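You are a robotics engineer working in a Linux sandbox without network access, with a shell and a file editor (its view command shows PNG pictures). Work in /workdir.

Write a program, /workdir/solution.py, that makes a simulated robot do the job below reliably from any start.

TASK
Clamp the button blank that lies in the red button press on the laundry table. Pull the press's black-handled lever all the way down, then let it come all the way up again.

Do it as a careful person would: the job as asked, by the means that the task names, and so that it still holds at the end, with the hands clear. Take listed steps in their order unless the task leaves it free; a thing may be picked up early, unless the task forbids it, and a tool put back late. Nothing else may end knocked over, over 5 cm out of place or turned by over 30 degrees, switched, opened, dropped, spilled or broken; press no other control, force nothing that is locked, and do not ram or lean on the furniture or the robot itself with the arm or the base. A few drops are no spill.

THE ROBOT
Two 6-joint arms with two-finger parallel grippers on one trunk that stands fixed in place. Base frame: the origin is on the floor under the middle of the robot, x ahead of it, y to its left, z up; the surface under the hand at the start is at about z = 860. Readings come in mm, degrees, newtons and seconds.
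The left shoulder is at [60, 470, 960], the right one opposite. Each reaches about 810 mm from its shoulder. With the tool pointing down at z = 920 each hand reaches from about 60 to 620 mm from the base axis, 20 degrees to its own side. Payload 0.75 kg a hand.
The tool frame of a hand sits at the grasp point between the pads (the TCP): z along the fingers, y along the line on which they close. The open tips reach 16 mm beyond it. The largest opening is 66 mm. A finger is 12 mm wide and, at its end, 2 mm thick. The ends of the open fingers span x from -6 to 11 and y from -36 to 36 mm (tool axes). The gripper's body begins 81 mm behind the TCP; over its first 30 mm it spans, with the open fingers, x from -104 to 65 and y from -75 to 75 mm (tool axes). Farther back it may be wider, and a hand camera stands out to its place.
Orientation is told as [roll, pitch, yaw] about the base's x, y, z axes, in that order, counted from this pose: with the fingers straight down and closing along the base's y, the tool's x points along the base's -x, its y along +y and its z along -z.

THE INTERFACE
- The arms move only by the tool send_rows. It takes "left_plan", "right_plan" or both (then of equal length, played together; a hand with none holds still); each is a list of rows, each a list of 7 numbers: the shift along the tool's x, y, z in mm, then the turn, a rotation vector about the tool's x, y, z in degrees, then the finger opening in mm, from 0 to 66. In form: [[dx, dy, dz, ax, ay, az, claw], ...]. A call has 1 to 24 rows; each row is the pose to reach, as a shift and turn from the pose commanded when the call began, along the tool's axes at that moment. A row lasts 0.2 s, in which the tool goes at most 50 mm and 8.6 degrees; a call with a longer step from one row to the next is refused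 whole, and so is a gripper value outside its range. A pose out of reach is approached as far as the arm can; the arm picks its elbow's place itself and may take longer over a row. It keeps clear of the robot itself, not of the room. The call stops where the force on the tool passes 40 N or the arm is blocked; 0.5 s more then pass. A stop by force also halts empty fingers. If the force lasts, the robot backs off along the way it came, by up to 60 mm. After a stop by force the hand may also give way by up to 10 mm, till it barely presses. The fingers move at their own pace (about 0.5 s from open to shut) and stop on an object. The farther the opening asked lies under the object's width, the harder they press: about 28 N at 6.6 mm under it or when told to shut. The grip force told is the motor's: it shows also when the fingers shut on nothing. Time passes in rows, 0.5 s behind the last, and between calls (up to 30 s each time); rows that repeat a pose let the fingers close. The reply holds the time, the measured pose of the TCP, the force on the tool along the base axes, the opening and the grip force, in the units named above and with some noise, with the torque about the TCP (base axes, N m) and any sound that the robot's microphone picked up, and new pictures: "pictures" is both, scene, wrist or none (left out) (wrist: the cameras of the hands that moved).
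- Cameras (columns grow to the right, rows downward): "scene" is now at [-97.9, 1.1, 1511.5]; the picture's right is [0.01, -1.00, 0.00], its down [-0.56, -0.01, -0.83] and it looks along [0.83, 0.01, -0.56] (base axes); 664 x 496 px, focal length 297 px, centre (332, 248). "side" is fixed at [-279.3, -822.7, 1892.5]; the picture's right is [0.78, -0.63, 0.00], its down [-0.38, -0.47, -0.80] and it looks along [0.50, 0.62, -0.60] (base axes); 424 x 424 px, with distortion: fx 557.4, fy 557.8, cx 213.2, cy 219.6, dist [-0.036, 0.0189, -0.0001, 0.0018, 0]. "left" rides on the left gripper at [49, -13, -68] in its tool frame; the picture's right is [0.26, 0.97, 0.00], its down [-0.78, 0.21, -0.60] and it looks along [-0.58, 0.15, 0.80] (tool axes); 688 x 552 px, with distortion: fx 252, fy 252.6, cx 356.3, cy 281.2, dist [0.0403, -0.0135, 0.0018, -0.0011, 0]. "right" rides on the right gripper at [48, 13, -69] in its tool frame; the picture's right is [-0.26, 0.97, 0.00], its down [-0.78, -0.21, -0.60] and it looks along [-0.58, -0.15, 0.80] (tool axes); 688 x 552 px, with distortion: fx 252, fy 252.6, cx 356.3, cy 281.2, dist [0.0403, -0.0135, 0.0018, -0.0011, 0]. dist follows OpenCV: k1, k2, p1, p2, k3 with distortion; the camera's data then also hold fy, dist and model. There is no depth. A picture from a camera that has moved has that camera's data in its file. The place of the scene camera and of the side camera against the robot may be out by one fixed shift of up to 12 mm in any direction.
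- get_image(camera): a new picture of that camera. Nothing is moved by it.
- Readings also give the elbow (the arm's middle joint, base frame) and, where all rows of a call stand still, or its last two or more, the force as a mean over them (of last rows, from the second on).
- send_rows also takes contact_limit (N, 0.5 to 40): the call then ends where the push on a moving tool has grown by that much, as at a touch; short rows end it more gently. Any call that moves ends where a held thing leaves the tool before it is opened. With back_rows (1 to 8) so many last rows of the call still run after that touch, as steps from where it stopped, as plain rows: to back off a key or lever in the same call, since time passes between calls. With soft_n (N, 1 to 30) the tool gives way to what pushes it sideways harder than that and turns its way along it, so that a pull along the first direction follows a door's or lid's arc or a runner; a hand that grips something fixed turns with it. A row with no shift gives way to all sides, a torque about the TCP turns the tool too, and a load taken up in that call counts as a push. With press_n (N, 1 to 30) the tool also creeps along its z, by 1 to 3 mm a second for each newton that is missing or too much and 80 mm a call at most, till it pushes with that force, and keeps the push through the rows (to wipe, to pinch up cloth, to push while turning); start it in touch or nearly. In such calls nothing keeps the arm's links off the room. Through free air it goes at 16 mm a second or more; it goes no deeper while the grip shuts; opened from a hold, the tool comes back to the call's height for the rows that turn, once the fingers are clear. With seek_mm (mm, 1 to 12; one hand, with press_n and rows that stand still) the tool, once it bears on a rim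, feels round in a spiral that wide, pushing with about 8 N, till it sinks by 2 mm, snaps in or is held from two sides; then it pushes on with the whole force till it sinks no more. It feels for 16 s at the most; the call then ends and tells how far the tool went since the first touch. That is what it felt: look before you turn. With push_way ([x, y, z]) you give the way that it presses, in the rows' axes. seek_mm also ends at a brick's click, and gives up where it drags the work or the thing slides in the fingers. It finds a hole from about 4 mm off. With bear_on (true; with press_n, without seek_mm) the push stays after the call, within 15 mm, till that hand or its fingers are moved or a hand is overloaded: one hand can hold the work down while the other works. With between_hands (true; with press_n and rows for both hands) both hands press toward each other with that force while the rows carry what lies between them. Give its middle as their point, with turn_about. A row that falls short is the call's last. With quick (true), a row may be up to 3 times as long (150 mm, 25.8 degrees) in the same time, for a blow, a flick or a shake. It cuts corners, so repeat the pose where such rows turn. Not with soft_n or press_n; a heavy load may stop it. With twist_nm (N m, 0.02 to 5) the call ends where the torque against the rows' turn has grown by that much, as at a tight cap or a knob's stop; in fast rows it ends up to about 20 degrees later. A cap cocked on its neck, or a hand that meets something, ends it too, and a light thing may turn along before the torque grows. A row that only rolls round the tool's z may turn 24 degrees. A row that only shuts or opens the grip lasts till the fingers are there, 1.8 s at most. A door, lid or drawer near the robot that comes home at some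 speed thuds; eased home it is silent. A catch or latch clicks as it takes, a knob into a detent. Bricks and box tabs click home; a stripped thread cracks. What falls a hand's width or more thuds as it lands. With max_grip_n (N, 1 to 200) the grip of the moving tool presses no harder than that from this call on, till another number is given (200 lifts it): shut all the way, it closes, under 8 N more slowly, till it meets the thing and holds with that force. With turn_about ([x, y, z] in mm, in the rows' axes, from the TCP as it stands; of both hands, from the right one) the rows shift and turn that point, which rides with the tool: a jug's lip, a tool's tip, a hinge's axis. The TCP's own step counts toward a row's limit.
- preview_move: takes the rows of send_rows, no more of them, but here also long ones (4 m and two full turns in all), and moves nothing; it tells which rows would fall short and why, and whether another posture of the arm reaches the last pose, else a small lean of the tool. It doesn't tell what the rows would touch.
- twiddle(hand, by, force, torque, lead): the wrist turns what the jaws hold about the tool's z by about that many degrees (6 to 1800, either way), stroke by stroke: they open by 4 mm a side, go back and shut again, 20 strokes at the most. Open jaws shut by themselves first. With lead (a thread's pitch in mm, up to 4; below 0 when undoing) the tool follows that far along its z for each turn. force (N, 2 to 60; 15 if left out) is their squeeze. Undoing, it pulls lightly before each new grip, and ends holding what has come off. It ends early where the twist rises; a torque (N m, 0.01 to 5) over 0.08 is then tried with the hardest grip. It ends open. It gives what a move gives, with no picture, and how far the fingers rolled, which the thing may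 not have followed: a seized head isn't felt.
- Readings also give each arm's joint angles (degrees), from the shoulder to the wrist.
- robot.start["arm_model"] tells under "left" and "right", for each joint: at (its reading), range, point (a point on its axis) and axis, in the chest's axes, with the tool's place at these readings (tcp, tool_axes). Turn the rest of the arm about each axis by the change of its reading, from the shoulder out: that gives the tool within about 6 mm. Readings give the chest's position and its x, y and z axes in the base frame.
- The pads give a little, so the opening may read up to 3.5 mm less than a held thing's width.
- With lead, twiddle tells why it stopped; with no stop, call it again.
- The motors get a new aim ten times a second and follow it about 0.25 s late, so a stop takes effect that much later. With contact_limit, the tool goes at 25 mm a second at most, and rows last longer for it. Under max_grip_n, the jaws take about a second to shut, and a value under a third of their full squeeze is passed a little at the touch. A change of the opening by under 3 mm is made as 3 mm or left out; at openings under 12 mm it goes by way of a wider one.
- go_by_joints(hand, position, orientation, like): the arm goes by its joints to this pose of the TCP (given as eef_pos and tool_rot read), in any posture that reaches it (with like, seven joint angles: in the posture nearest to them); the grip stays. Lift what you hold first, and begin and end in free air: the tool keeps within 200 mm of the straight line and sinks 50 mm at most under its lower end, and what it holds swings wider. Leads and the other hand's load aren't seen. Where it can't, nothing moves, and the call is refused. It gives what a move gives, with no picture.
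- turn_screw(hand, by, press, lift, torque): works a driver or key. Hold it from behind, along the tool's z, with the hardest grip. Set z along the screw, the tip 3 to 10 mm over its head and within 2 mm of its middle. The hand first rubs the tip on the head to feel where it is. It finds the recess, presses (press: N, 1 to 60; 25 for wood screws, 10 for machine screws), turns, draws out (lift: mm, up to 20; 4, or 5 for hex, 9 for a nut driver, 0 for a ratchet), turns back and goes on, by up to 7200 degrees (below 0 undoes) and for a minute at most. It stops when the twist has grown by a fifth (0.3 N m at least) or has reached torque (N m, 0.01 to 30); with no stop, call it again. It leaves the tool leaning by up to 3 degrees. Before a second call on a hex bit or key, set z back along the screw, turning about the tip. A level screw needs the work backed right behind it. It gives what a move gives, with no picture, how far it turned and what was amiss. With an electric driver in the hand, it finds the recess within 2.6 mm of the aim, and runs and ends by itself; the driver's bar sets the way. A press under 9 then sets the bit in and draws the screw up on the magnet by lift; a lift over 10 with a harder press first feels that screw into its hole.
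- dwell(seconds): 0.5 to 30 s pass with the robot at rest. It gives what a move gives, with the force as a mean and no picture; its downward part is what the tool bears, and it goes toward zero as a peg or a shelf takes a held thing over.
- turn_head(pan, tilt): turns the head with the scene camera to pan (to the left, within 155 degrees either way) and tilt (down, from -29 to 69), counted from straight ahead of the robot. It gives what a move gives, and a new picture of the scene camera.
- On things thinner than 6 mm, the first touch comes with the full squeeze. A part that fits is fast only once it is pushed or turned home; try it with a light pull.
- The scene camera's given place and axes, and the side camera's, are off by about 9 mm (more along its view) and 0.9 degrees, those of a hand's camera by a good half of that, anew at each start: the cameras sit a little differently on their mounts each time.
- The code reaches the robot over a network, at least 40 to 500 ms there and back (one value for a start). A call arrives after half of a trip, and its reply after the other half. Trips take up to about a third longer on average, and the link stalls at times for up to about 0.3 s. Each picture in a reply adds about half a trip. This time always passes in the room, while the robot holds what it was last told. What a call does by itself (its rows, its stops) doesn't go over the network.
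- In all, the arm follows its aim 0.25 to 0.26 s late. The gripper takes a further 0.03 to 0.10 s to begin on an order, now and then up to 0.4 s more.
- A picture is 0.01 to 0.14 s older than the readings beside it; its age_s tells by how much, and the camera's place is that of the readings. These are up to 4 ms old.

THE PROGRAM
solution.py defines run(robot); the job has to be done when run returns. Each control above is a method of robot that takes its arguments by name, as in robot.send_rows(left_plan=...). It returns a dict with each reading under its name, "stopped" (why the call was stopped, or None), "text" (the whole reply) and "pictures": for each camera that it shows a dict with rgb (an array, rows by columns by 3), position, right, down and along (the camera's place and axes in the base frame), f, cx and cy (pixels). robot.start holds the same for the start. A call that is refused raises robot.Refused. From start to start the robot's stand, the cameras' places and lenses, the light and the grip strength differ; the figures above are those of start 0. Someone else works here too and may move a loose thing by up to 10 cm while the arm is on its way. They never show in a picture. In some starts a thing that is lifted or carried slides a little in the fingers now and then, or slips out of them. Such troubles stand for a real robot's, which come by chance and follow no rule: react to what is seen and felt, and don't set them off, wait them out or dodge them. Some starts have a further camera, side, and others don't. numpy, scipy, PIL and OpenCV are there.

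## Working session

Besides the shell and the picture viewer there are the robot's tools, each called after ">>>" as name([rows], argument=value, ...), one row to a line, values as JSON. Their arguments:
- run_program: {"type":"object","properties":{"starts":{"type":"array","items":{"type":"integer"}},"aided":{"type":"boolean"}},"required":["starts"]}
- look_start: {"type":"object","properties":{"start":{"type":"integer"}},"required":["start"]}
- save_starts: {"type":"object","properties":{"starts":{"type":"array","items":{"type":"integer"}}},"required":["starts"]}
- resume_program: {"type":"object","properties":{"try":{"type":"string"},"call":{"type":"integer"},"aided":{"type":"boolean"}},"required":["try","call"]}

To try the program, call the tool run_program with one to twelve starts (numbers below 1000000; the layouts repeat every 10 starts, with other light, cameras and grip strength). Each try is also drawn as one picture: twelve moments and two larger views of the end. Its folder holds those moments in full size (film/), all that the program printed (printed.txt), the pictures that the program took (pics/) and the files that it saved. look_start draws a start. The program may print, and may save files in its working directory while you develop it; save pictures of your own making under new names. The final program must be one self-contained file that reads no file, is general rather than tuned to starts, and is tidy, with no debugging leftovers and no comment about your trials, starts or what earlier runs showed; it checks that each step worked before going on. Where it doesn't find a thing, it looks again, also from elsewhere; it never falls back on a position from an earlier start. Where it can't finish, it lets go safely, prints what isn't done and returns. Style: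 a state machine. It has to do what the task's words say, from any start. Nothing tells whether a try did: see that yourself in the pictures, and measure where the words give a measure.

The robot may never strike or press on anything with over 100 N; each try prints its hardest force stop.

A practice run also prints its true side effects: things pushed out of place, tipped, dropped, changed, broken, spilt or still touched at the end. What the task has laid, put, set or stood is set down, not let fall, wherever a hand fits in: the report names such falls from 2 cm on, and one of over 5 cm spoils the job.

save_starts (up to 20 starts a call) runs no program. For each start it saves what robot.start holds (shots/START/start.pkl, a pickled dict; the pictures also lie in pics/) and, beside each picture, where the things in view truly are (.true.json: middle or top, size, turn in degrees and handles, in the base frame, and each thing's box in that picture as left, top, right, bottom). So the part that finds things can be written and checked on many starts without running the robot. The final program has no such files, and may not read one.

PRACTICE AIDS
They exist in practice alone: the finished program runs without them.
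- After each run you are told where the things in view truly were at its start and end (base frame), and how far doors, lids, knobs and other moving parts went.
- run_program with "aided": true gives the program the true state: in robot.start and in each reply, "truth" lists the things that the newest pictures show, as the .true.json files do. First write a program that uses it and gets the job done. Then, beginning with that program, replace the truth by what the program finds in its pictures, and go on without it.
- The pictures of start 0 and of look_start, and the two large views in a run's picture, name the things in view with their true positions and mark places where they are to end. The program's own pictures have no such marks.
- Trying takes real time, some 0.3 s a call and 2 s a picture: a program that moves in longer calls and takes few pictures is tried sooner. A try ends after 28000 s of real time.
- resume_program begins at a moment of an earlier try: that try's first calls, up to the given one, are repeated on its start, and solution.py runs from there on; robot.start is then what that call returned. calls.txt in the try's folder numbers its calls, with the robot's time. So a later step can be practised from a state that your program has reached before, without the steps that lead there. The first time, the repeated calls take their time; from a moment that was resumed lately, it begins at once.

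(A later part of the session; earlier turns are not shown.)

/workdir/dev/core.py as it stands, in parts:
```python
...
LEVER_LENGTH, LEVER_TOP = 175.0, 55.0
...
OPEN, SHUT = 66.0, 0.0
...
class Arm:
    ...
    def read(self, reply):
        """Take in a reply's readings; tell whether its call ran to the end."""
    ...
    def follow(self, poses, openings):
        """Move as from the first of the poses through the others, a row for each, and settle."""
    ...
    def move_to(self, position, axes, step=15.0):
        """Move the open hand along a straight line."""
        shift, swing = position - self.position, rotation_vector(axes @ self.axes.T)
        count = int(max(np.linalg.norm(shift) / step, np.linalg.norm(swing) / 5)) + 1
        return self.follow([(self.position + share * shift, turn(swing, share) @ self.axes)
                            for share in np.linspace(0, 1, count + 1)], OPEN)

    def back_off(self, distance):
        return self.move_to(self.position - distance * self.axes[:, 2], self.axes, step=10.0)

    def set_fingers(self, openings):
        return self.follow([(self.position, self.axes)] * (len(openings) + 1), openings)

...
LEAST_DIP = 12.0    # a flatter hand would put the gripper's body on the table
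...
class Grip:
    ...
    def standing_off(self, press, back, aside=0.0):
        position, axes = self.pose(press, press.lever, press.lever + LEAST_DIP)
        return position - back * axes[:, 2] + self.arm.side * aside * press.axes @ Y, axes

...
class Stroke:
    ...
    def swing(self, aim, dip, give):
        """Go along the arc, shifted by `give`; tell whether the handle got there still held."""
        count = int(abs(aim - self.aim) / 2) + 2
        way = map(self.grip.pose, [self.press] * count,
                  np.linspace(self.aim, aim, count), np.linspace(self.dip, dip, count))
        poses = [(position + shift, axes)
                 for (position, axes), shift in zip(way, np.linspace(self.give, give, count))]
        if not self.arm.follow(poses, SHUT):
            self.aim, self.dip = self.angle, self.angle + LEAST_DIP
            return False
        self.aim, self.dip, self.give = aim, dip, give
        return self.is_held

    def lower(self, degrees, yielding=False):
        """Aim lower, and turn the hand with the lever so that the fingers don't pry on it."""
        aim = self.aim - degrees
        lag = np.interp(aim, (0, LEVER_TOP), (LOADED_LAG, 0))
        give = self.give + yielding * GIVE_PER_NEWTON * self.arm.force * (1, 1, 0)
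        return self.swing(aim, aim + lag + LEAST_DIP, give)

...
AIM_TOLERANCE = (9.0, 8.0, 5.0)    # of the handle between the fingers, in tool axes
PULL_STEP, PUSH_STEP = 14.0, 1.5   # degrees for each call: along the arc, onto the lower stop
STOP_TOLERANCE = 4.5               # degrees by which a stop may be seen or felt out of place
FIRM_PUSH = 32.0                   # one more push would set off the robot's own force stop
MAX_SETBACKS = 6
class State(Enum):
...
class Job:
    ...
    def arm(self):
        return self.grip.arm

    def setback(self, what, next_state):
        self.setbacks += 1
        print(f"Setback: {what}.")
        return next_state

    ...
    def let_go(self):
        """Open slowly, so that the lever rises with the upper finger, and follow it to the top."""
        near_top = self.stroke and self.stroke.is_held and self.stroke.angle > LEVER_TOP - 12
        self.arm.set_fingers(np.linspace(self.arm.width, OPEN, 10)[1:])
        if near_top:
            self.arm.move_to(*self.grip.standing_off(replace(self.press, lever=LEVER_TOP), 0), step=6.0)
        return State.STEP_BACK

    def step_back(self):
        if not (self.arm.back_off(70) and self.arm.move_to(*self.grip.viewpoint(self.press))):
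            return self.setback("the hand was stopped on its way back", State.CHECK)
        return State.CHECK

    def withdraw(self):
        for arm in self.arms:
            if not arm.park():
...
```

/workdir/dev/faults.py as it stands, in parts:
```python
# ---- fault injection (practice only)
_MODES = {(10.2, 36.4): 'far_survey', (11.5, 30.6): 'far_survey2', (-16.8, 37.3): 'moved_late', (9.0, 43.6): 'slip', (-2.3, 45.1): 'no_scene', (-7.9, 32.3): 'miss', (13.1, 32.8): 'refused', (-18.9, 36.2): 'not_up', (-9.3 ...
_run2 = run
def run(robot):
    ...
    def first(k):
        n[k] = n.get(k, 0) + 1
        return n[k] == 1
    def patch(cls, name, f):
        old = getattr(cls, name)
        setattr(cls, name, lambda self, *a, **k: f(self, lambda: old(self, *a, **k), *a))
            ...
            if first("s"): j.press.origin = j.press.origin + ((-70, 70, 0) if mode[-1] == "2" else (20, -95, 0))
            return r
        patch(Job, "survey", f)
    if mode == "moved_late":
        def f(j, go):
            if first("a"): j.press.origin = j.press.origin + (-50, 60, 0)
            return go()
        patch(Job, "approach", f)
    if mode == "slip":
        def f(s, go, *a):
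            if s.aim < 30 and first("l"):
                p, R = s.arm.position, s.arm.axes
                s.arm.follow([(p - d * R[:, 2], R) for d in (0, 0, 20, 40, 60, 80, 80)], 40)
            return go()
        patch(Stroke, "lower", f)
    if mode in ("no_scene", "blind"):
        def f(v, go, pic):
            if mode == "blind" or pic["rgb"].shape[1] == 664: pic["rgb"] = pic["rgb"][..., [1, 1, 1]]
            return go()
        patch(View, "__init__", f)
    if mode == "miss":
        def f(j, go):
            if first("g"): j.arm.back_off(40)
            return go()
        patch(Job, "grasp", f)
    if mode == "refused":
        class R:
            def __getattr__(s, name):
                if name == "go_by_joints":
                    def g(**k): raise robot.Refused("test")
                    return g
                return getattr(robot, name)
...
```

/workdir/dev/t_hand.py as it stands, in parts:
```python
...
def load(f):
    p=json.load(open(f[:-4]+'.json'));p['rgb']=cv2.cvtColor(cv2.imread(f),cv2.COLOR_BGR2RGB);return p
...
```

View /workdir/runs/014_start11/film.png

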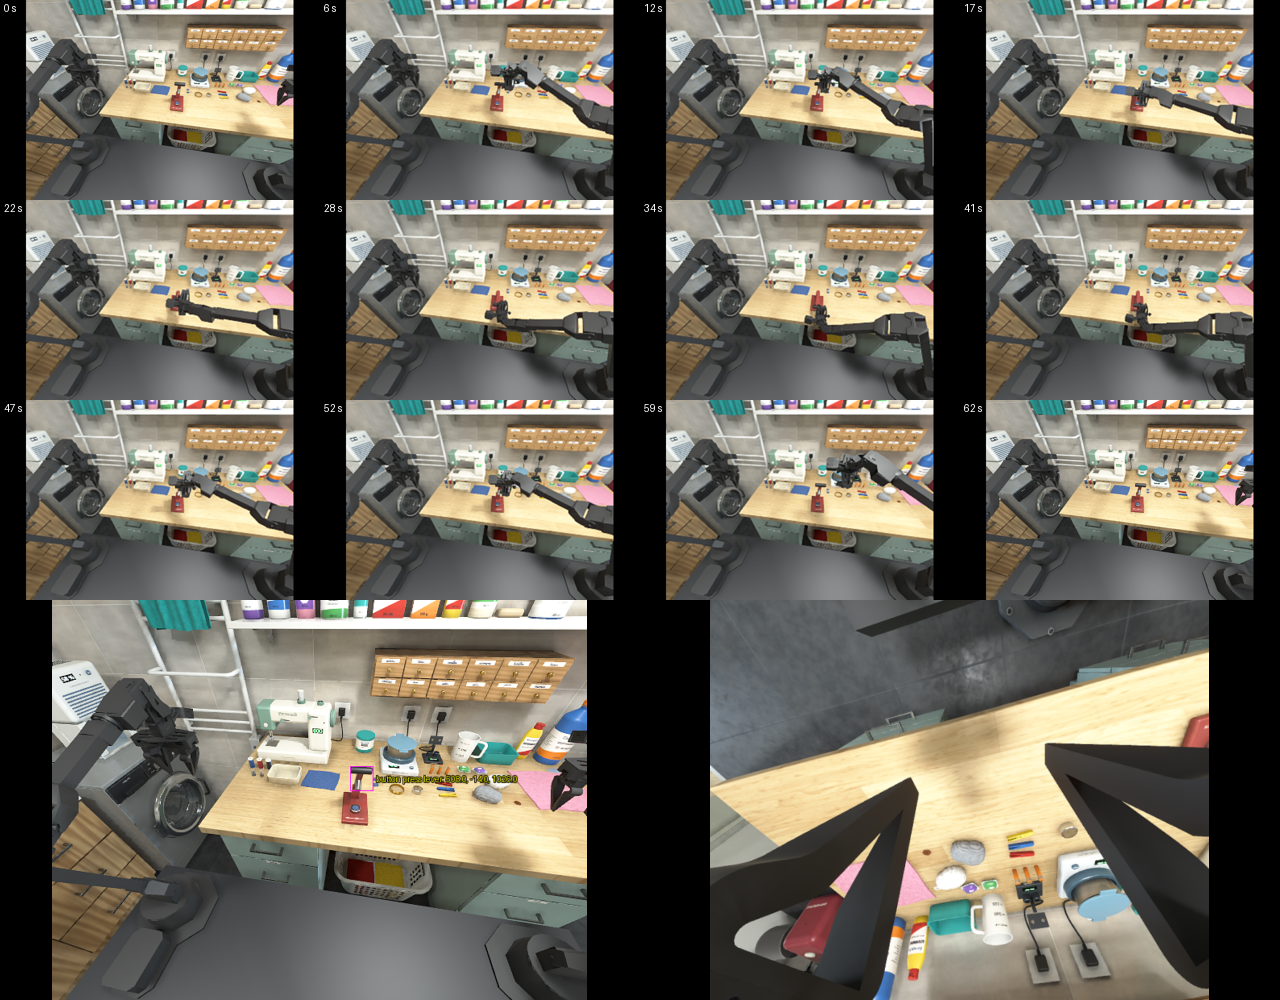

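```bash
cd /workdir && python dev/an3.py 014_start11 2>&1 | cut -c1-200 | head -60
```

```text
014_start11 right

take_posit   2.6 (-55.0, [585.0, -10.0]) [ 407.4 -102.8 1171. ] dip 52.8 F [-10.5 -13.9  -9.9] 20 Ty 0.35 w 66.0  
   look [583.8 -13.5 861.5  -0.6  55.3   1.1   2.4] handle [ 484.1  -12.5 1082.4] err [-0.9 -2.5  2.4] [1.0, 1.0, 1.0, 1.0] cam [-2.5 -5.   1. ] 0.99
approach     6.2 (-55.0, [585.0, -10.0]) [ 450.8  -26.4 1124.9] dip 51.8 F [-13.  -20.2 -12. ] 27 Ty -0.1 w 66.0  
   look [581.6 -11.3 861.4  -0.5  55.5   1.2   2.6] handle [ 482.6  -10.3 1082.7] err [-2.4 -0.3  2.7] [1.0, 1.0, 1.0, 1.0] cam [-2.5 -5.   1. ] 0.99
approach     9.1 (-55.0, [585.0, -10.0]) [ 481.2  -10.  1080.5] dip 51.8 F [-15.5 -21.1  -9.4] 28 Ty 0.17 w 66.0  
   look [582.   -9.9 862.1  -0.2  55.3   1.3   2.5] handle [ 482.4   -9.5 1083. ] err [-2.6  0.5  3. ] [1.0, 0.87, 1.0, 1.0] cam [-2.5 -5.   1. ] 0.99
grasp       11.7 (-55.0, [585.0, -10.0]) [ 483.7   -9.9 1081.9] dip 51.4 F [-13.7 -19.3  -3.5] 24 Ty -0.32 w 21.8  
pull        14.3 (-43.8, [585.0, -10.0]) [ 459.8   -9.7 1057.4] dip 50.5 F [17.2 20.1 13.9] 30 Ty 0.06 w 20.4   aim 41.3 felt 43.9 0.0 0.0
pull        16.9 (-32.7, [585.0, -10.0]) [ 438.1   -8.6 1032.9] dip 43.5 F [18.5 22.1 13.8] 32 Ty -0.42 w 21.4   aim 27.3 felt 33.0 0.0 0.0
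pull        19.8 (-40.9, [585.0, -10.0]) [ 446.2   -9.7 1043.3] dip 41.5 F [3.5 4.3 2.4] 6 Ty 0.2 w 41.7  
pull        22.4 (-22.5, [584.0, -10.0]) [ 422.5   -8.4 1006.1] dip 28.4 F [ 9.7 11.2 16.4] 22 Ty 0.03 w 20.2   aim 13.3 felt 22.6 0.0 0.0
pull        24.8 (-13.0, [584.0, -10.0]) [414.4  -4.4 979.1] dip 17.2 F [-5.3 -4.7 23.8] 25 Ty 0.32 w 20.1   aim 0.0 felt 13.3 0.0 0.0
press_home  26.0 (-11.8, [584.0, -10.0]) [413.5  -4.2 975.2] dip 15.9 F [-5.4 -1.8 24. ] 25 Ty 0.31 w 20.1   aim -1.5 felt 11.9 -1.3 -1.2
press_home  27.2 (-10.1, [584.0, -10.0]) [412.2  -3.8 970.4] dip 14.2 F [-3.5 -0.1 23.7] 24 Ty 0.37 w 20.1   aim -3.0 felt 10.3 -2.7 -1.6
press_home  28.4 (-8.7, [584.0, -10.0]) [411.3  -3.6 966.2] dip 12.7 F [-3.5 -1.2 23.9] 24 Ty 0.38 w 20.1   aim -4.5 felt 8.9 -3.5 -1.6
press_home  29.6 (-6.9, [584.0, -10.0]) [410.6  -3.4 961. ] dip 11.1 F [-3.5  0.3 25. ] 25 Ty 0.3 w 20.1   aim -6.0 felt 7.1 -4.4 -1.9
press_home  30.8 (-5.7, [584.0, -10.0]) [409.8  -2.9 957.1] dip 9.7 F [-4.4 -1.7 24.1] 25 Ty 0.34 w 20.1   aim -7.5 felt 5.8 -5.3 -1.9
press_home  32.0 (-3.8, [584.0, -10.0]) [408.9  -2.7 951.7] dip 7.8 F [-1.8  2.3 25. ] 25 Ty 0.45 w 20.1   aim -9.0 felt 4.0 -6.4 -2.3
press_home  33.2 (-2.4, [584.0, -10.0]) [408.5  -2.5 947.6] dip 6.5 F [-1.9 -2.  24.3] 24 Ty 0.48 w 20.1 thud  aim -10.5 felt 2.7 -6.9 -1.7
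press_home  34.4 (-1.0, [584.0, -10.0]) [408.4  -2.3 943.3] dip 5.1 F [-3.7 -2.4 25.2] 26 Ty 0.42 w 20.1   aim -12.0 felt 1.2 -7.3 -2.2
press_home  35.6 (0.0, [584.0, -10.0]) [408.2  -2.3 940.5] dip 3.3 F [-0.9 -0.9 26. ] 26 Ty 0.6 w 20.1   aim -13.5 felt 0.3 -8.2 -2.8
press_home  36.8 (0.0, [584.0, -10.0]) [408.3  -2.2 940.6] dip 2.3 F [-4.  -5.6 28.7] 30 Ty 0.62 w 20.0   aim -15.0 felt 0.4 -8.5 -3.0
press_home  38.0 (0.0, [584.0, -10.0]) [408.4  -2.2 940.6] dip 1.7 F [-1.4  1.8 31.6] 32 Ty 0.64 w 20.0   aim -16.5 felt 0.4 -9.5 -4.4
ease_up     40.8 (-7.3, [581.0, -9.0]) [408.3  -6.9 963. ] dip 3.9 F [12.7 20.5 10.1] 26 Ty -0.22 w 19.6   aim 0.4 felt 7.7 -9.5 -4.4
ease_up     46.5 (-51.3, [574.0, -11.0]) [ 469.4  -16.1 1069.3] dip 47.0 F [ -9.1 -22.4  -9.4] 26 Ty -0.11 w 19.6  
ease_up     47.7 (-53.3, [574.0, -11.0]) [ 474.3  -16.  1072.4] dip 47.2 F [-10.5 -24.4 -10.2] 28 Ty -0.11 w 19.5   aim 50.0 felt 50.9 0.0 0.0
let_go      52.2 (-55.0, [574.0, -11.0]) [ 474.8  -17.3 1073. ] dip 47.2 F [1.8 2.4 3.1] 4 Ty 0.3 w 66.0  
let_go      54.0 (-55.0, [574.0, -11.0]) [ 471.3    2.3 1084.2] dip 52.1 F [-15.6 -22.2 -10.7] 29 Ty -0.29 w 66.0  
step_back   56.6 (-55.0, [574.0, -11.0]) [ 433.3  -12.4 1114.2] dip 53.4 F [15.9 23.4  9.7] 30 Ty -0.07 w 66.0  
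step_back   59.2 (-55.0, [574.0, -11.0]) [ 402.8  -90.5 1186.7] dip 51.5 F [12.3 18.2 11.1] 25 Ty -0.19 w 66.0  
   look [571.5 -12.1 861.6   2.1  55.4   1.1   2.4] handle [ 472.2  -15.7 1082.6] err [-1.8 -0.7  2.6] [1.0, 1.0, 1.0, 1.0] cam [-4.5 -4.4  1.6] 0.99
withdraw    62.0 (-55.0, [574.0, -11.0]) [ 306.1 -469.8 1154.5] dip 91.0 F [12.2  0.6  8.4] 15 Ty -0.32 w 66.0  
```

```bash
cd /workdir && python - <<'EOF'
import pickle,numpy as np
L=pickle.load(open('runs/014_start11/log.pkl','rb'))
C=[e for e in L if e[0]=='call']
for e in C[8:11]:
    print(e[1],e[2]); print(np.round(list(e[3].values())[0],1)); print('stopped:',e[4]['stopped']); print(e[4]['text'][:600]); print('---')
for e in C:
    if 'thud' in e[4].get('text',''): print(e[1], e[4]['text'][:900])
EOF
```

```text
pull send_rows
[[ 0.3  5.3  0.9  0.   0.   0.   0. ]
 [ 0.7 10.5  2.   0.   0.   0.   0. ]
 [ 1.1 15.7  3.3  0.   0.   0.   0. ]
 [ 1.6 20.8  4.7  0.4 -0.  -0.1  0. ]
 [ 2.1 25.8  6.2  1.7 -0.  -0.5  0. ]
 [ 2.7 30.8  7.9  2.9 -0.  -0.8  0. ]
 [ 3.3 35.8  9.7  4.2 -0.1 -1.2  0. ]
 [ 3.9 40.6 11.7  5.4 -0.1 -1.5  0. ]
 [ 3.9 40.6 11.7  5.4 -0.1 -1.5  0. ]]
stopped: None
time: 16.9
left_eef_pos: [299.9, 470.2, 1157.6]
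left_tool_rot: [0.0, 0.6, -0.1]
left_ft_force: [0.2, -0.5, -1.2]
left_torque: [-0.07, -0.08, -0.03]
left_width: 66.0
left_grip_force: 0.1
left_joint angles: [0.0, -19.2, 0.0, 90.8, 0.0, 109.0, -0.2]
left_elbow: [17.0, 469.9, 1263.1]
right_eef_pos: [438.1, -8.6, 1032.9]
right_tool_rot: [-47.7, -9.8, 102.2]
right_ft_force: [18.5, 22.1, 13.8]
right_torque: [-0.42, -0.42, 0.12]
right_width: 21.4
right_grip_force: 25.1
right_joint angles: [59.7, 23.9, 0.0, 74.8, -39.5, 47.4, -19.8]
right_elbow: [149.0, -318.0, 1210.0]
right joints allow a turn about t
---
pull send_rows
[[  0.    0.    0.    0.    0.    0.   40. ]
 [  0.    0.6 -20.    0.    0.    0.   40. ]
 [  0.    1.2 -40.    0.    0.    0.   40. ]
 [  0.    1.7 -60.    0.    0.    0.   40. ]
 [  0.    2.3 -80.    0.    0.    0.   40. ]
 [  0.    2.3 -80.    0.    0.    0.   40. ]
 [  0.    2.3 -80.    0.    0.    0.   40. ]]
stopped: None
time: 19.8
left_eef_pos: [299.9, 470.2, 1157.6]
left_tool_rot: [0.0, 0.6, -0.1]
left_ft_force: [0.4, 0.4, 0.0]
left_torque: [-0.01, -0.08, -0.02]
left_width: 66.0
left_grip_force: 0.0
left_joint angles: [0.0, -19.2, 0.0, 90.8, 0.0, 109.0, -0.2]
left_elbow: [17.0, 469.9, 1263.1]
right_eef_pos: [446.2, -9.7, 1043.3]
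right_tool_rot: [-49.8, -9.4, 102.9]
right_ft_force: [3.5, 4.3, 2.4]
right_torque: [-0.07, 0.2, -0.1]
right_width: 41.7
right_grip_force: 3.6
right_joint angles: [59.2, 23.8, 0.0, 73.9, -41.0, 46.9, -20.4]
right_elbow: [149.9, -319.1, 1211.0]
right hand out of reach, approached as fa
---
pull send_rows
[[ 0.5  5.   1.7  1.3 -0.  -0.4  0. ]
 [ 1.1 10.   3.5  2.5 -0.  -0.7  0. ]
 [ 1.7 14.9  5.4  3.8 -0.1 -1.1  0. ]
 [ 2.4 19.7  7.5  5.  -0.1 -1.4  0. ]
 [ 3.1 24.4  9.8  6.3 -0.1 -1.8  0. ]
 [ 3.8 29.1 12.1  7.5 -0.1 -2.1  0. ]
 [ 4.6 33.7 14.7  8.8 -0.1 -2.5  0. ]
 [ 5.4 38.2 17.3 10.  -0.1 -2.8  0. ]
 [ 5.4 38.2 17.3 10.  -0.1 -2.8  0. ]]
stopped: None
time: 22.4
left_eef_pos: [299.9, 470.2, 1157.6]
left_tool_rot: [0.0, 0.6, -0.1]
left_ft_force: [-0.3, 1.0, -1.2]
left_torque: [-0.03, -0.1, -0.05]
left_width: 66.0
left_grip_force: 0.0
left_joint angles: [0.0, -19.2, 0.0, 90.8, 0.0, 109.0, -0.2]
left_elbow: [17.0, 469.9, 1263.1]
right_eef_pos: [422.5, -8.4, 1006.1]
right_tool_rot: [-62.8, -8.0, 105.9]
right_ft_force: [9.7, 11.2, 16.4]
right_torque: [-0.21, 0.03, -0.01]
right_width: 20.2
right_grip_force: 25.2
right_joint angles: [64.1, 22.6, 0.0, 90.6, -75.2, 40.0, 13.5]
right_elbow: [134.2, -317.1, 1214.0]
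right joints allow a turn about the 
---
press_home time: 33.2
left_eef_pos: [299.9, 470.1, 1157.6]
left_tool_rot: [0.0, 0.6, -0.1]
left_ft_force: [-0.3, 0.3, -0.6]
left_torque: [-0.02, -0.04, 0.0]
left_width: 66.0
left_grip_force: 0.1
left_joint angles: [0.0, -19.2, 0.0, 90.8, 0.0, 109.0, -0.2]
left_elbow: [18.1, 469.9, 1262.9]
right_eef_pos: [408.5, -2.5, 947.6]
right_tool_rot: [-83.8, -3.5, 108.4]
right_ft_force: [-1.9, -2.0, 24.3]
right_torque: [-0.39, 0.48, 0.32]
right_width: 20.1
right_grip_force: 24.7
right_joint angles: [68.3, 33.9, 0.0, 99.7, -115.9, 57.2, 52.6]
right_elbow: [140.0, -268.9, 1175.9]
right joints allow a turn about the tool's z of: [120.0, -230.0]
chest position: [-0.2, -0.1, 959.9]
chest axes: [[1.0, 0.0, 0.0003], [0.0, 1.0, 0.0], [-0.0003, 0.0, 1.0]]
head pan, tilt: [9.0, 43.6]
heard: thud
```

```bash
cd /workdir && python - <<'EOF'
import pickle,glob,numpy as np,re,collections
L=pickle.load(open('runs/014_start11/log.pkl','rb'))
C=[e for e in L if e[0]=='call']
print(C[9][4]['text'][480:]); print([k for k in C[9][4]])
print('======')
for run in sorted(glob.glob('runs/01[0-4]*')):
    try: L=pickle.load(open(run+'/log.pkl','rb'))
    except Exception as ex: continue
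    out=[]
    for i,e in enumerate(L):
        if e[0]!='call': continue
        t=e[4].get('text','')
        for line in t.split('\n'):
            if line.startswith('heard') or 'reach' in line or 'short' in line:
                nxt=L[i+1] if i+1<len(L) else None
                tr=''
                if 'truth' in e[4] and e[4]['truth']:
                    pass
                out.append(f"{e[1]}:{line[:70]}"+(f" felt {nxt[3]:.1f}" if nxt and nxt[0]=='swing' else ''))
    print(run[5:],out)
EOF
```

```text
9.2, 23.8, 0.0, 73.9, -41.0, 46.9, -20.4]
right_elbow: [149.9, -319.1, 1211.0]
right hand out of reach, approached as far as the arm can: row 1 (row 1: the arm can't take that pose from this posture; short by 0.0 mm and 5.0 degrees)
right joints allow a turn about the tool's z of: [190.0, -150.0]
chest position: [0.2, -0.0, 959.9]
chest axes: [[1.0, 0.0, -0.0001], [0.0, 1.0, -0.0001], [0.0001, 0.0001, 1.0]]
head pan, tilt: [9.0, 43.6]
['stopped', 'text', 'time', 'left_eef_pos', 'left_tool_rot', 'left_ft_force', 'left_torque', 'left_width', 'left_grip_force', 'left_joint angles', 'left_elbow', 'right_eef_pos', 'right_tool_rot', 'right_ft_force', 'right_torque', 'right_width', 'right_grip_force', 'right_joint angles', 'right_elbow', 'right hand out of reach, approached as far as the arm can', "right joints allow a turn about the tool's z of", 'chest position', 'chest axes', 'head pan, tilt', 'truth']
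======
010_start13 ['press_home:heard: thud felt 1.8']
010_start15 ['press_home:heard: thud felt -0.2']
010_start17 ['press_home:heard: thud felt 0.7']
011_start21 ['press_home:heard: thud felt 2.3']
011_start22 ['press_home:heard: thud felt 1.2']
011_start23 ['press_home:heard: thud felt 2.8']
011_start24 ['press_home:heard: thud felt 1.7']
011_start25 ['press_home:heard: thud felt -0.1']
011_start26 ['press_home:heard: thud felt -0.6']
011_start27 ['press_home:heard: thud felt 1.1']
011_start28 []
012_start1 ['press_home:heard: thud felt 2.8']
012_start10 ['press_home:heard: thud felt -0.2']
012_start11 ['pull:right hand out of reach, approached as far as the arm can: row 1 (row ', 'press_home:heard: thud felt 3.1']
012_start31 ['press_home:heard: thud felt 2.5']
012_start34 ['press_home:heard: thud felt 2.8']
012_start37 ['press_home:heard: thud felt 0.0']
012_start4 ['press_home:heard: thud felt 2.9']
012_start41 ['press_home:heard: thud felt 2.5']
012_start44 []
012_start7 ['press_home:heard: thud felt 1.2']
013_start11 ['press_home:heard: thud felt 2.8']
013_start17 ['press_home:heard: thud felt 0.0']
013_start21 ['press_home:heard: thud felt 1.9']
013_start31 ['press_home:heard: thud felt 1.4']
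013_start41 ['press_home:heard: thud felt 2.6']
013_start7 ['press_home:heard: thud felt 1.2']
014_start11 ['pull:right hand out of reach, approached as far as the arm can: row 1 (row ', 'press_home:heard: thud felt 2.7']
014_start41 ['press_home:heard: thud felt 2.6']
```

```bash
cd /workdir && python - <<'EOF'
s=open('dev/faults.py').read()
a='''                p, R = s.arm.position, s.arm.axes
                s.arm.follow([(p - d * R[:, 2], R) for d in (0, 0, 20, 40, 60, 80, 80)], 40)
'''
b='''                s.arm.set_fingers([40] * 3)
                p, R = s.arm.position, s.arm.axes
                s.arm.follow([(p - d * R[:, 2], R) for d in (0, 15, 30, 45, 45)], 40)
'''
assert a in s
open('dev/faults.py','w').write(s.replace(a,b))
s=open('dev/core.py').read()
a="        count = int(abs(aim - self.aim) / 2) + 2\n"
b="        count = max(int(abs(aim - self.aim) / 2) + 2, 5)\n"
assert a in s
open('dev/core.py','w').write(s.replace(a,b))
EOF
cat dev/core.py dev/logwrap.py dev/faults.py > solution.py
```

```text
(no output)
```

>>> run_program(starts=[11,10], aided=true)

```text
start 11: the program ran to its end; ended at 77 s after 37 calls; force stops 0; side effects: press was pushed out of place; picture: runs/015_start11/film.png
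truly, at the start (base frame, mm): button press lever middle [519.0, -10.0, 1026.0], turned to -55.0 degrees (shut -55.0, open 0.0)
truly, at the end (base frame, mm): button press lever middle [454.0, -15.0, 1026.0], turned to -55.0 degrees (shut -55.0, open 0.0)
truly, parts that move: button press lever turns from -55 (shut) to 0 (open) degrees: -55 at the start, -55 to 0 on the way, -55 at the end; bobbin winder slider slides from 0 (shut) to 30 (open) mm: 0 at the start, 0 to 0 on the way, 0 at the end; sewing machine handwheel turns from 0 (shut) to 360 (open) degrees: 0 at the start, 0 to 0 on the way, 0 at the end
MODE slip
Done: the blank is clamped and the lever is all the way up again.

start 10: the program ran to its end; ended at 57 s after 30 calls; force stops 0; side effects: none; picture: runs/015_start10/film.png
truly, at the start (base frame, mm): button press lever middle [469.0, 40.0, 1026.0], turned to -55.0 degrees (shut -55.0, open 0.0); button blank middle [450.0, 40.0, 892.0], turned 90.0 degrees; rolled sports sock pair middle [612.0, -497.0, 883.0]; peg arm middle [598.0, -347.0, 865.0], turned to -0.0 degrees (shut 0.0, open 14.0); button press middle [475.0, 40.0, 894.0], turned -90.0 degrees; clothes peg middle [606.0, -349.0, 865.0], turned -82.0 degrees; coin middle [600.0, -620.0, 861.0], turned 90.0 degrees
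truly, at the end (base frame, mm): button press lever middle [465.0, 42.0, 1026.0], turned to -55.0 degrees (shut -55.0, open 0.0); rolled sports sock pair middle [612.0, -497.0, 883.0]; steel bobbin middle [620.0, 490.0, 869.0], turned -90.0 degrees; steel bobbin middle [620.0, 530.0, 869.0], turned -90.0 degrees; notions tray middle [620.0, 370.0, 880.0], turned -90.0 degrees; peg arm middle [598.0, -347.0, 865.0], turned to -0.0 degrees (shut 0.0, open 14.0); clothes peg middle [606.0, -349.0, 865.0], turned -82.0 degrees; coin middle [600.0, -620.0, 861.0], turned 90.0 degrees
truly, parts that move: button press lever turns from -55 (shut) to 0 (open) degrees: -55 at the start, -55 to 0 on the way, -55 at the end; peg arm turns from 0 (shut) to 14 (open) degrees: -0 at the start, -0 to -0 on the way, -0 at the end; bobbin winder slider slides from 0 (shut) to 30 (open) mm: 0 at the start, 0 to 0 on the way, 0 at the end; ultrasonic start button slides from 0 (shut) to 4 (open) mm: -0 at the start, -0 to -0 on the way, -0 at the end; sewing machine handwheel turns from 0 (shut) to 360 (open) degrees: 0 at the start, 0 to 0 on the way, 0 at the end
MODE none
Done: the blank is clamped and the lever is all the way up again.
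```

```bash
cd /workdir && python dev/an3.py 015_start11 2>&1 | cut -c1-200 | head -50;  python dev/an3.py 015_start10 2>&1 | cut -c1-200 | sed -n 8,30p; python - <<'EOF'
import pickle,numpy as np
L=pickle.load(open('/workdir/runs/015_start11/log.pkl','rb'))
C=[e for e in L if e[0]=='call']
for e in C[9:12]:
    print(e[1],e[2],e[4]['stopped'],[l for l in e[4]['text'].split('\n') if 'reach' in l or 'heard' in l])
EOF
```

```text
015_start11 right

take_posit   2.6 (-55.0, [585.0, -10.0]) [ 407.8 -102.8 1171.2] dip 52.9 F [-10.4 -14.   -9.9] 20 Ty 0.36 w 66.0  
   look [583.5 -13.1 861.2  -0.6  55.3   1.1   2.4] handle [ 483.7  -12.1 1082. ] err [-1.3 -2.1  2. ] [1.0, 1.0, 1.0, 1.0] cam [-2.9 -4.4  1.4] 0.99
approach     6.2 (-55.0, [585.0, -10.0]) [ 449.8  -25.7 1124. ] dip 51.9 F [-13.3 -21.  -12.9] 28 Ty -0.13 w 66.0  
   look [581.7 -10.6 861.   -0.5  55.4   1.2   2.5] handle [ 482.4   -9.8 1082.1] err [-2.6  0.2  2.1] [1.0, 1.0, 1.0, 1.0] cam [-2.9 -4.4  1.4] 0.99
approach     9.1 (-55.0, [585.0, -10.0]) [ 481.3   -9.9 1080.1] dip 52.1 F [-15.8 -20.3  -8.7] 27 Ty 0.13 w 66.0  
   look [581.8  -9.4 861.5  -0.3  55.3   1.3   2.4] handle [ 482.1   -8.9 1082.3] err [-2.9  1.1  2.3] [1.0, 0.87, 1.0, 1.0] cam [-2.9 -4.4  1.4] 0.99
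grasp       11.7 (-55.0, [585.0, -10.0]) [ 484.4   -9.2 1080.8] dip 51.4 F [3.6 3.7 7. ] 9 Ty 0.41 w 21.0  
pull        14.3 (-43.6, [585.0, -10.0]) [ 459.3   -8.9 1056.9] dip 50.4 F [17.4 21.8 14. ] 31 Ty 0.04 w 20.5   aim 41.3 felt 43.7 0.0 0.0
pull        16.9 (-32.5, [585.0, -10.0]) [ 437.7   -7.8 1032.5] dip 43.4 F [18.7 23.  13.7] 33 Ty -0.41 w 21.4   aim 27.3 felt 32.8 0.0 0.0
pull        19.9 (-40.6, [585.0, -10.0]) [ 445.9   -8.7 1042.8] dip 41.4 F [3.5 3.  2.2] 5 Ty 0.17 w 41.8  
pull        21.8 (-38.1, [552.0, -13.0]) [ 406.5  -24.9 1039.9] dip 40.9 F [17.6 17.4  3.9] 25 Ty 0.09 w 42.0  
pull        24.4 (-27.2, [550.0, -13.0]) [ 391.9  -24.4 1020.7] dip 29.0 F [12.6  9.5 11.5] 20 Ty 0.19 w 20.8   aim 13.3 felt 23.1 0.0 0.0
pull        26.8 (-18.8, [549.0, -13.0]) [383.2 -21.  996.8] dip 17.9 F [-2.  -4.5 21.1] 22 Ty 0.33 w 20.5   aim 0.0 felt 16.0 0.0 0.0
press_home  28.6 (-17.6, [549.0, -13.0]) [382.  -20.8 993.2] dip 16.1 F [-2.4 -3.7 22.1] 23 Ty 0.33 w 20.4   aim -1.5 felt 15.0 -0.5 -1.1
press_home  30.4 (-16.0, [549.0, -13.0]) [380.8 -20.3 988.7] dip 14.4 F [-2.7 -2.1 22.2] 22 Ty 0.36 w 20.4   aim -3.0 felt 13.7 -1.1 -2.0
press_home  32.2 (-15.0, [549.0, -13.0]) [379.9 -20.  985.7] dip 12.9 F [-4.1 -2.1 22.3] 23 Ty 0.41 w 20.4   aim -4.5 felt 12.8 -1.8 -2.6
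press_home  34.0 (-13.4, [549.0, -13.0]) [378.6 -19.7 981.1] dip 11.6 F [-3.   0.1 22. ] 22 Ty 0.19 w 20.4   aim -6.0 felt 11.5 -2.8 -3.1
press_home  35.8 (-11.9, [549.0, -13.0]) [377.5 -19.4 976.5] dip 9.7 F [-6.3 -3.4 23.7] 25 Ty 0.41 w 20.4   aim -7.5 felt 10.2 -3.5 -3.1
press_home  37.6 (-10.4, [549.0, -13.0]) [376.4 -19.2 972.4] dip 8.3 F [-4.8 -2.3 23.3] 24 Ty 0.44 w 20.2   aim -9.0 felt 9.0 -5.1 -3.9
press_home  39.5 (-9.2, [549.0, -13.0]) [375.6 -18.9 968.7] dip 7.0 F [-3.8  1.  23.2] 24 Ty 0.41 w 20.2   aim -10.5 felt 8.0 -6.3 -4.5
press_home  41.2 (-7.3, [549.0, -13.0]) [374.7 -18.8 962.8] dip 5.3 F [-2.9  2.4 23. ] 23 Ty 0.47 w 20.2   aim -12.0 felt 6.4 -7.3 -4.2
press_home  43.0 (-5.3, [549.0, -13.0]) [373.9 -18.7 957. ] dip 3.7 F [-6.5 -4.9 23.4] 25 Ty 0.48 w 20.2   aim -13.5 felt 4.8 -8.0 -3.6
press_home  44.9 (-4.8, [549.0, -13.0]) [373.5 -18.7 955.5] dip 3.1 F [-0.5  6.9 23.4] 24 Ty 0.44 w 20.2   aim -15.0 felt 4.3 -9.6 -4.9
press_home  46.6 (-3.4, [549.0, -13.0]) [373.2 -18.5 951. ] dip 3.2 F [-5.  -7.5 25.1] 27 Ty 0.32 w 20.1   aim -16.5 felt 3.1 -9.8 -3.1
press_home  48.5 (-2.6, [549.0, -13.0]) [373.2 -18.7 948.7] dip 2.8 F [-1.8  0.2 25.6] 26 Ty 0.34 w 20.1 thud  aim -18.0 felt 2.5 -11.0 -5.0
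press_home  50.2 (-0.6, [549.0, -13.0]) [372.7 -18.5 942.6] dip 2.5 F [-3.6 -6.2 26.6] 28 Ty 0.31 w 20.1   aim -19.5 felt 0.8 -11.4 -5.0
press_home  52.0 (0.0, [549.0, -13.0]) [372.7 -18.6 940.6] dip 2.2 F [-0.9 -1.5 27.3] 27 Ty 0.53 w 20.1   aim -21.0 felt 0.2 -12.3 -6.5
press_home  53.8 (0.0, [549.0, -13.0]) [372.7 -18.5 940.6] dip 1.9 F [-1.7 -0.9 30.9] 31 Ty 0.57 w 20.1   aim -22.5 felt 0.2 -12.6 -6.9
press_home  55.6 (0.0, [549.0, -13.0]) [372.8 -18.4 940.6] dip 1.4 F [-4.6 -6.3 34.4] 35 Ty 0.57 w 20.2   aim -24.0 felt 0.2 -13.0 -7.1
ease_up     59.2 (-12.9, [545.0, -12.0]) [374.3 -25.2 980.1] dip 4.4 F [12.3 17.2  5.6] 22 Ty -0.26 w 19.9   aim 0.2 felt 11.0 -13.0 -7.1
ease_up     64.8 (-55.0, [520.0, -17.0]) [ 421.9  -20.6 1080.3] dip 49.2 F [-18.  -24.  -17.3] 35 Ty -0.44 w 20.0  
ease_up     66.0 (-55.0, [521.0, -17.0]) [ 424.7  -19.3 1082. ] dip 49.6 F [-18.6 -24.9 -19.5] 37 Ty -0.22 w 20.0   aim 50.0 felt 42.1 0.0 0.0
let_go      69.0 (-55.0, [520.0, -17.0]) [ 431.1  -19.3 1091.6] dip 48.0 F [-3.3 -6.5 -4.3] 8 Ty 0.11 w 65.7  
step_back   71.4 (-55.0, [520.0, -17.0]) [ 387.5  -33.8 1133.6] dip 48.1 F [11.5 19.1  7.2] 23 Ty -0.04 w 65.7  
step_back   73.5 (-55.0, [520.0, -17.0]) [ 403.9  -90.8 1177.1] dip 52.1 F [ 0.9  2.5 -6.6] 7 Ty -0.32 w 65.7  
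   look [519.9 -19.5 862.8  -2.9  54.9   1.2   1.9] handle [ 419.3  -14.4 1082.9] err [ 0.3 -1.4  2.9] [1.0, 1.0, 0.96, 1.0] cam [-2.9 -4.4  1.4] 0.99
withdraw    77.0 (-55.0, [520.0, -17.0]) [ 306.4 -469.6 1155.1] dip 91.1 F [12.4  1.2  8.6] 15 Ty -0.37 w 65.7  
   look [529.7  31.2 865.2  -1.2  55.2  -0.6   3.5] handle [ 429.7   33.4 1085.8] err [-5.3 -6.6  5.8] [1.0, 0.97, 1.0, 1.0] cam [-5.4  2.9 -0.2] 0.94
grasp       11.1 (-55.0, [535.0, 40.0]) [ 431.1   33.1 1084.7] dip 51.8 F [-8.3 13.6 -0.1] 16 Ty -0.19 w 21.2  
pull        13.5 (-43.5, [535.0, 40.0]) [ 405.    32.4 1060.2] dip 50.3 F [ 12.9 -19.4  12.1] 26 Ty -0.31 w 20.5   aim 41.2 felt 43.3 0.0 0.0
pull        15.9 (-32.9, [535.0, 40.0]) [ 382.7   31.2 1035.9] dip 44.0 F [ 12.9 -19.7  13.3] 27 Ty -0.56 w 21.4   aim 27.2 felt 32.4 0.0 0.0
pull        18.3 (-22.8, [535.0, 40.0]) [ 363.9   29.7 1008. ] dip 32.6 F [ 4.4 -8.  17.2] 19 Ty -0.26 w 21.4   aim 13.2 felt 21.5 0.0 0.0
pull        20.5 (-12.8, [535.0, 40.0]) [353.   27.  976.9] dip 22.5 F [-9.5  4.5 23.9] 26 Ty -0.3 w 21.2   aim 0.0 felt 11.0 0.0 0.0
press_home  22.1 (-10.9, [535.0, 40.0]) [351.5  26.9 970.9] dip 20.8 F [-4.2  0.2 21.9] 22 Ty -0.24 w 21.2   aim -1.5 felt 9.0 -2.4 1.1
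press_home  23.8 (-9.4, [535.0, 40.0]) [350.6  26.9 966.4] dip 19.5 F [-3.5  1.4 21.7] 22 Ty -0.28 w 21.2   aim -3.0 felt 7.5 -3.4 1.2
press_home  25.4 (-7.7, [535.0, 40.0]) [349.6  26.6 961. ] dip 17.8 F [-3.3 -0.7 20.4] 21 Ty -0.17 w 21.2   aim -4.5 felt 5.8 -4.3 1.5
press_home  27.0 (-6.3, [535.0, 40.0]) [348.9  26.5 956.4] dip 16.4 F [-4.2 -2.  22. ] 22 Ty -0.16 w 21.2   aim -6.0 felt 4.3 -5.1 1.3
press_home  28.6 (-4.9, [535.0, 40.0]) [348.3  26.3 952.2] dip 15.1 F [-4.6 -0.5 21.7] 22 Ty -0.15 w 21.2   aim -7.5 felt 3.0 -6.2 0.8
press_home  30.2 (-3.2, [535.0, 40.0]) [347.8  26.2 946.6] dip 13.3 F [-0.5 -4.4 21.4] 22 Ty -0.06 w 21.2   aim -9.0 felt 1.2 -7.3 0.7
press_home  31.9 (-1.5, [535.0, 40.0]) [347.6  25.9 941.3] dip 11.8 F [-2.6  1.2 20.8] 21 Ty -0.08 w 21.2 thud  aim -10.5 felt -0.4 -7.4 -0.4
press_home  33.5 (-0.1, [535.0, 40.0]) [347.3  25.9 936.6] dip 10.4 F [-2.6  2.4 21.4] 22 Ty -0.01 w 21.2   aim -12.0 felt -1.9 -8.1 -0.1
press_home  35.1 (0.0, [535.0, 40.0]) [347.5  25.7 936.1] dip 8.3 F [ 0.8  1.6 24.9] 25 Ty 0.5 w 20.9   aim -13.5 felt -2.1 -8.8 0.5
press_home  36.7 (0.0, [535.0, 40.0]) [347.7  25.5 936. ] dip 7.4 F [ 1.4  2.  26.5] 27 Ty 0.51 w 20.9   aim -15.0 felt -2.1 -8.6 0.9
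ease_up     39.0 (-4.0, [534.0, 40.0]) [347.9  27.3 948.6] dip 9.3 F [  8.5 -17.6   6.1] 20 Ty -0.21 w 20.5   aim -2.1 felt 1.9 -8.6 0.9
ease_up     44.4 (-46.2, [531.0, 40.0]) [ 407.9   37.2 1065.8] dip 51.3 F [-6.5 17.3  0.3] 18 Ty -0.03 w 20.5  
ease_up     45.8 (-51.4, [531.0, 40.0]) [ 420.3   37.1 1075.1] dip 51.6 F [-9.4 18.8 -1.8] 21 Ty -0.07 w 20.2   aim 50.0 felt 50.4 0.0 0.0
let_go      48.8 (-55.0, [531.0, 40.0]) [ 420.    35.2 1075.1] dip 51.9 F [-2.8  5.5  1.4] 6 Ty 0.22 w 66.0  
let_go      50.2 (-55.0, [531.0, 40.0]) [ 428.5   31.6 1084.3] dip 52.2 F [-12.2  16.9  -8.5] 23 Ty -0.25 w 66.0  
step_back   52.7 (-55.0, [531.0, 40.0]) [ 393.3   45.1 1119.1] dip 53.5 F [ 4.  -4.6 -4.6] 8 Ty -0.04 w 66.0  
step_back   55.0 (-55.0, [531.0, 40.0]) [ 354.5  116.5 1193.9] dip 51.7 F [  8.  -16.2  10.3] 21 Ty -0.01 w 66.0  
pull send_rows None ["right hand out of reach, approached as far as the arm can: row 1 (row 1: the arm can't take that pose from this posture; short by 0.0 mm and 5.0 degrees)"]
pull send_rows None []
pull send_rows None []
```

View /workdir/runs/015_start11/film.png

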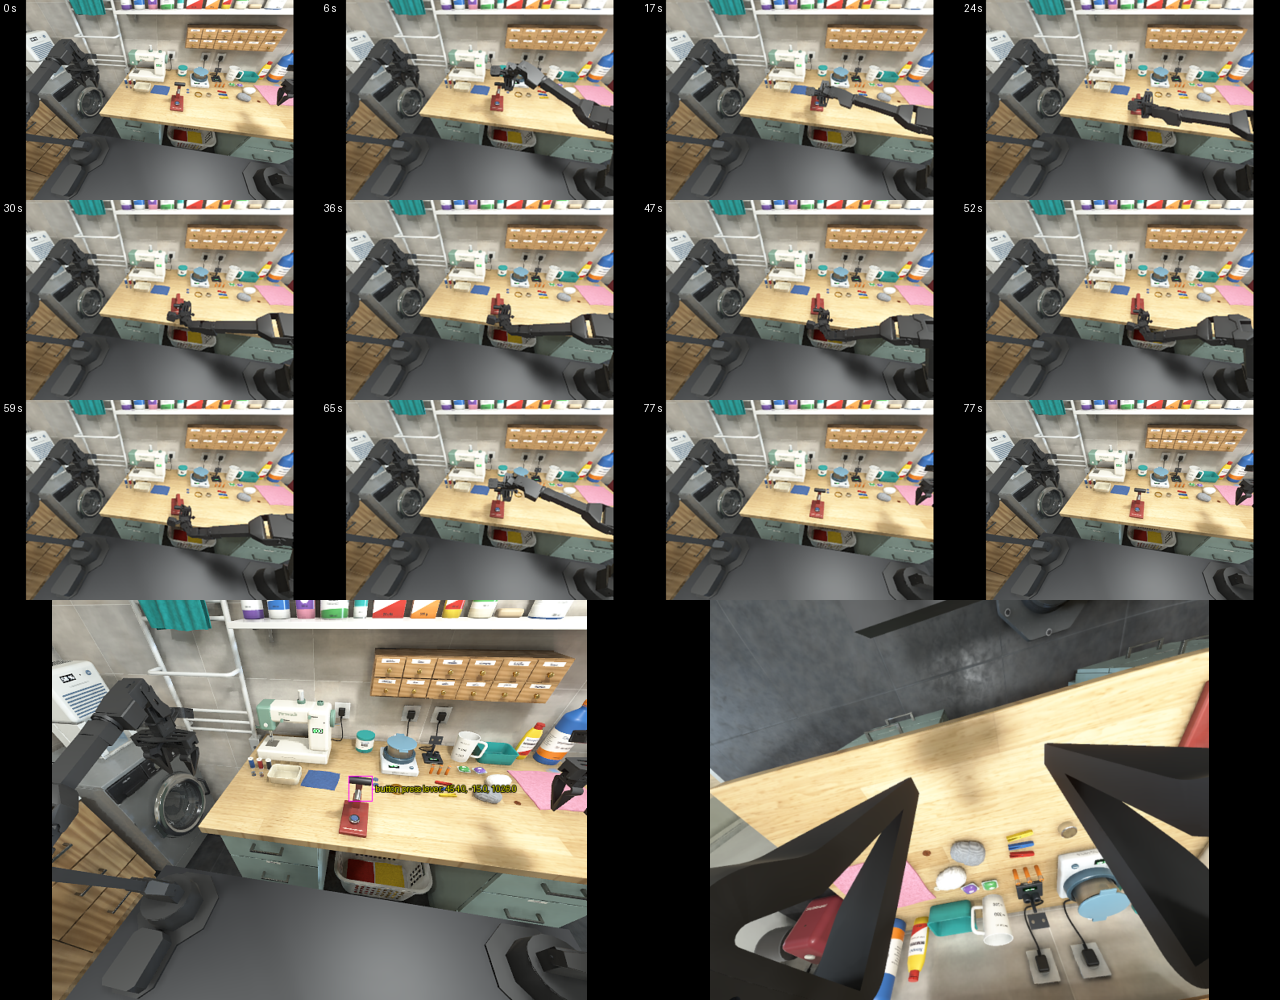

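```bash
cd /workdir && python - <<'EOF'
s=open('dev/core.py').read()
def rep(a,b):
    global s
    assert s.count(a)==1,(a,s.count(a))
    s=s.replace(a,b)
rep("        count = max(int(abs(aim - self.aim) / 2) + 2, 5)\n","        count = int(abs(aim - self.aim) / 2) + 2\n")
rep('''        """Open slowly, so that the lever rises with the upper finger, and follow it to the top."""
        near_top = self.stroke and self.stroke.is_held and self.stroke.angle > LEVER_TOP - 12
        self.arm.set_fingers(np.linspace(self.arm.width, OPEN, 10)[1:])
        if near_top:
            self.arm.move_to(*self.grip.standing_off(replace(self.press, lever=LEVER_TOP), 0), step=6.0)
        return State.STEP_BACK
''','''        """Open slowly, so that the lever rises with the upper finger, and follow it to the top.

        To back off while the spring still bears on that finger would drag the press along.
        """
        was_held = self.stroke is not None and self.stroke.is_held
        self.arm.set_fingers(np.linspace(self.arm.width, OPEN, 10)[1:])
        if was_held:
            lowest = np.clip(self.stroke.angle, 0, LEVER_TOP - 1)
            for angle in reversed(np.arange(LEVER_TOP, lowest, -RISE_STEP)):
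                pose = self.grip.standing_off(replace(self.press, lever=angle), 0)
                if not self.arm.move_to(*pose, step=6.0):
                    return self.setback("the open hand was stopped on its way up", State.STEP_BACK)
        return State.STEP_BACK
''')
rep('''PULL_STEP, PUSH_STEP = 14.0, 1.5   # degrees for each call: along the arc, onto the lower stop
''','''PULL_STEP, PUSH_STEP = 14.0, 1.5   # degrees for each call: along the arc, onto the lower stop
RISE_STEP = 10.0                   # degrees for each call of the open hand on its way up
''')
open('dev/core.py','w').write(s)

s=open('dev/faults.py').read()
i=s.index('    if mode == "slip":'); j=s.index('    if mode in ("no_scene"')
s=s[:i]+'''    if mode == "slip":
        def f(j, go):
            if first("p"):
                j.arm.set_fingers(np.linspace(j.arm.width, OPEN, 10)[1:]); j.arm.back_off(45); j.arm.set_fingers([SHUT] * 3)
                j.stroke.lower(14); j.stroke.lower(14)
            return go()
        patch(Job, "pull", f)
    if mode.startswith("stuck"):
        def f(s, go, *a):
            if first("r"):
                if mode != "stuck_loaded": s.swing(s.angle, s.angle + LEAST_DIP, s.give)
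                if mode == "stuck_mid": s.swing(25, 25 + LEAST_DIP, np.zeros(3))
                return False
            return go()
        patch(Stroke, "rise_to", f)
'''+s[j:]
s=s.replace("(-14.2, 48.3): 'none'","(-14.2, 48.3): 'stuck'").replace("(-18.9, 36.2): 'not_up'","(-18.9, 36.2): 'stuck_mid'").replace("(-9.3, 33.8): 'blind'","(-9.3, 33.8): 'stuck_loaded'")
open('dev/faults.py','w').write(s)
EOF
cat dev/core.py dev/logwrap.py dev/faults.py > solution.py; python -m pyflakes dev/core.py 2>&1 | head
```

```text
python3.13: No module named pyflakes
```

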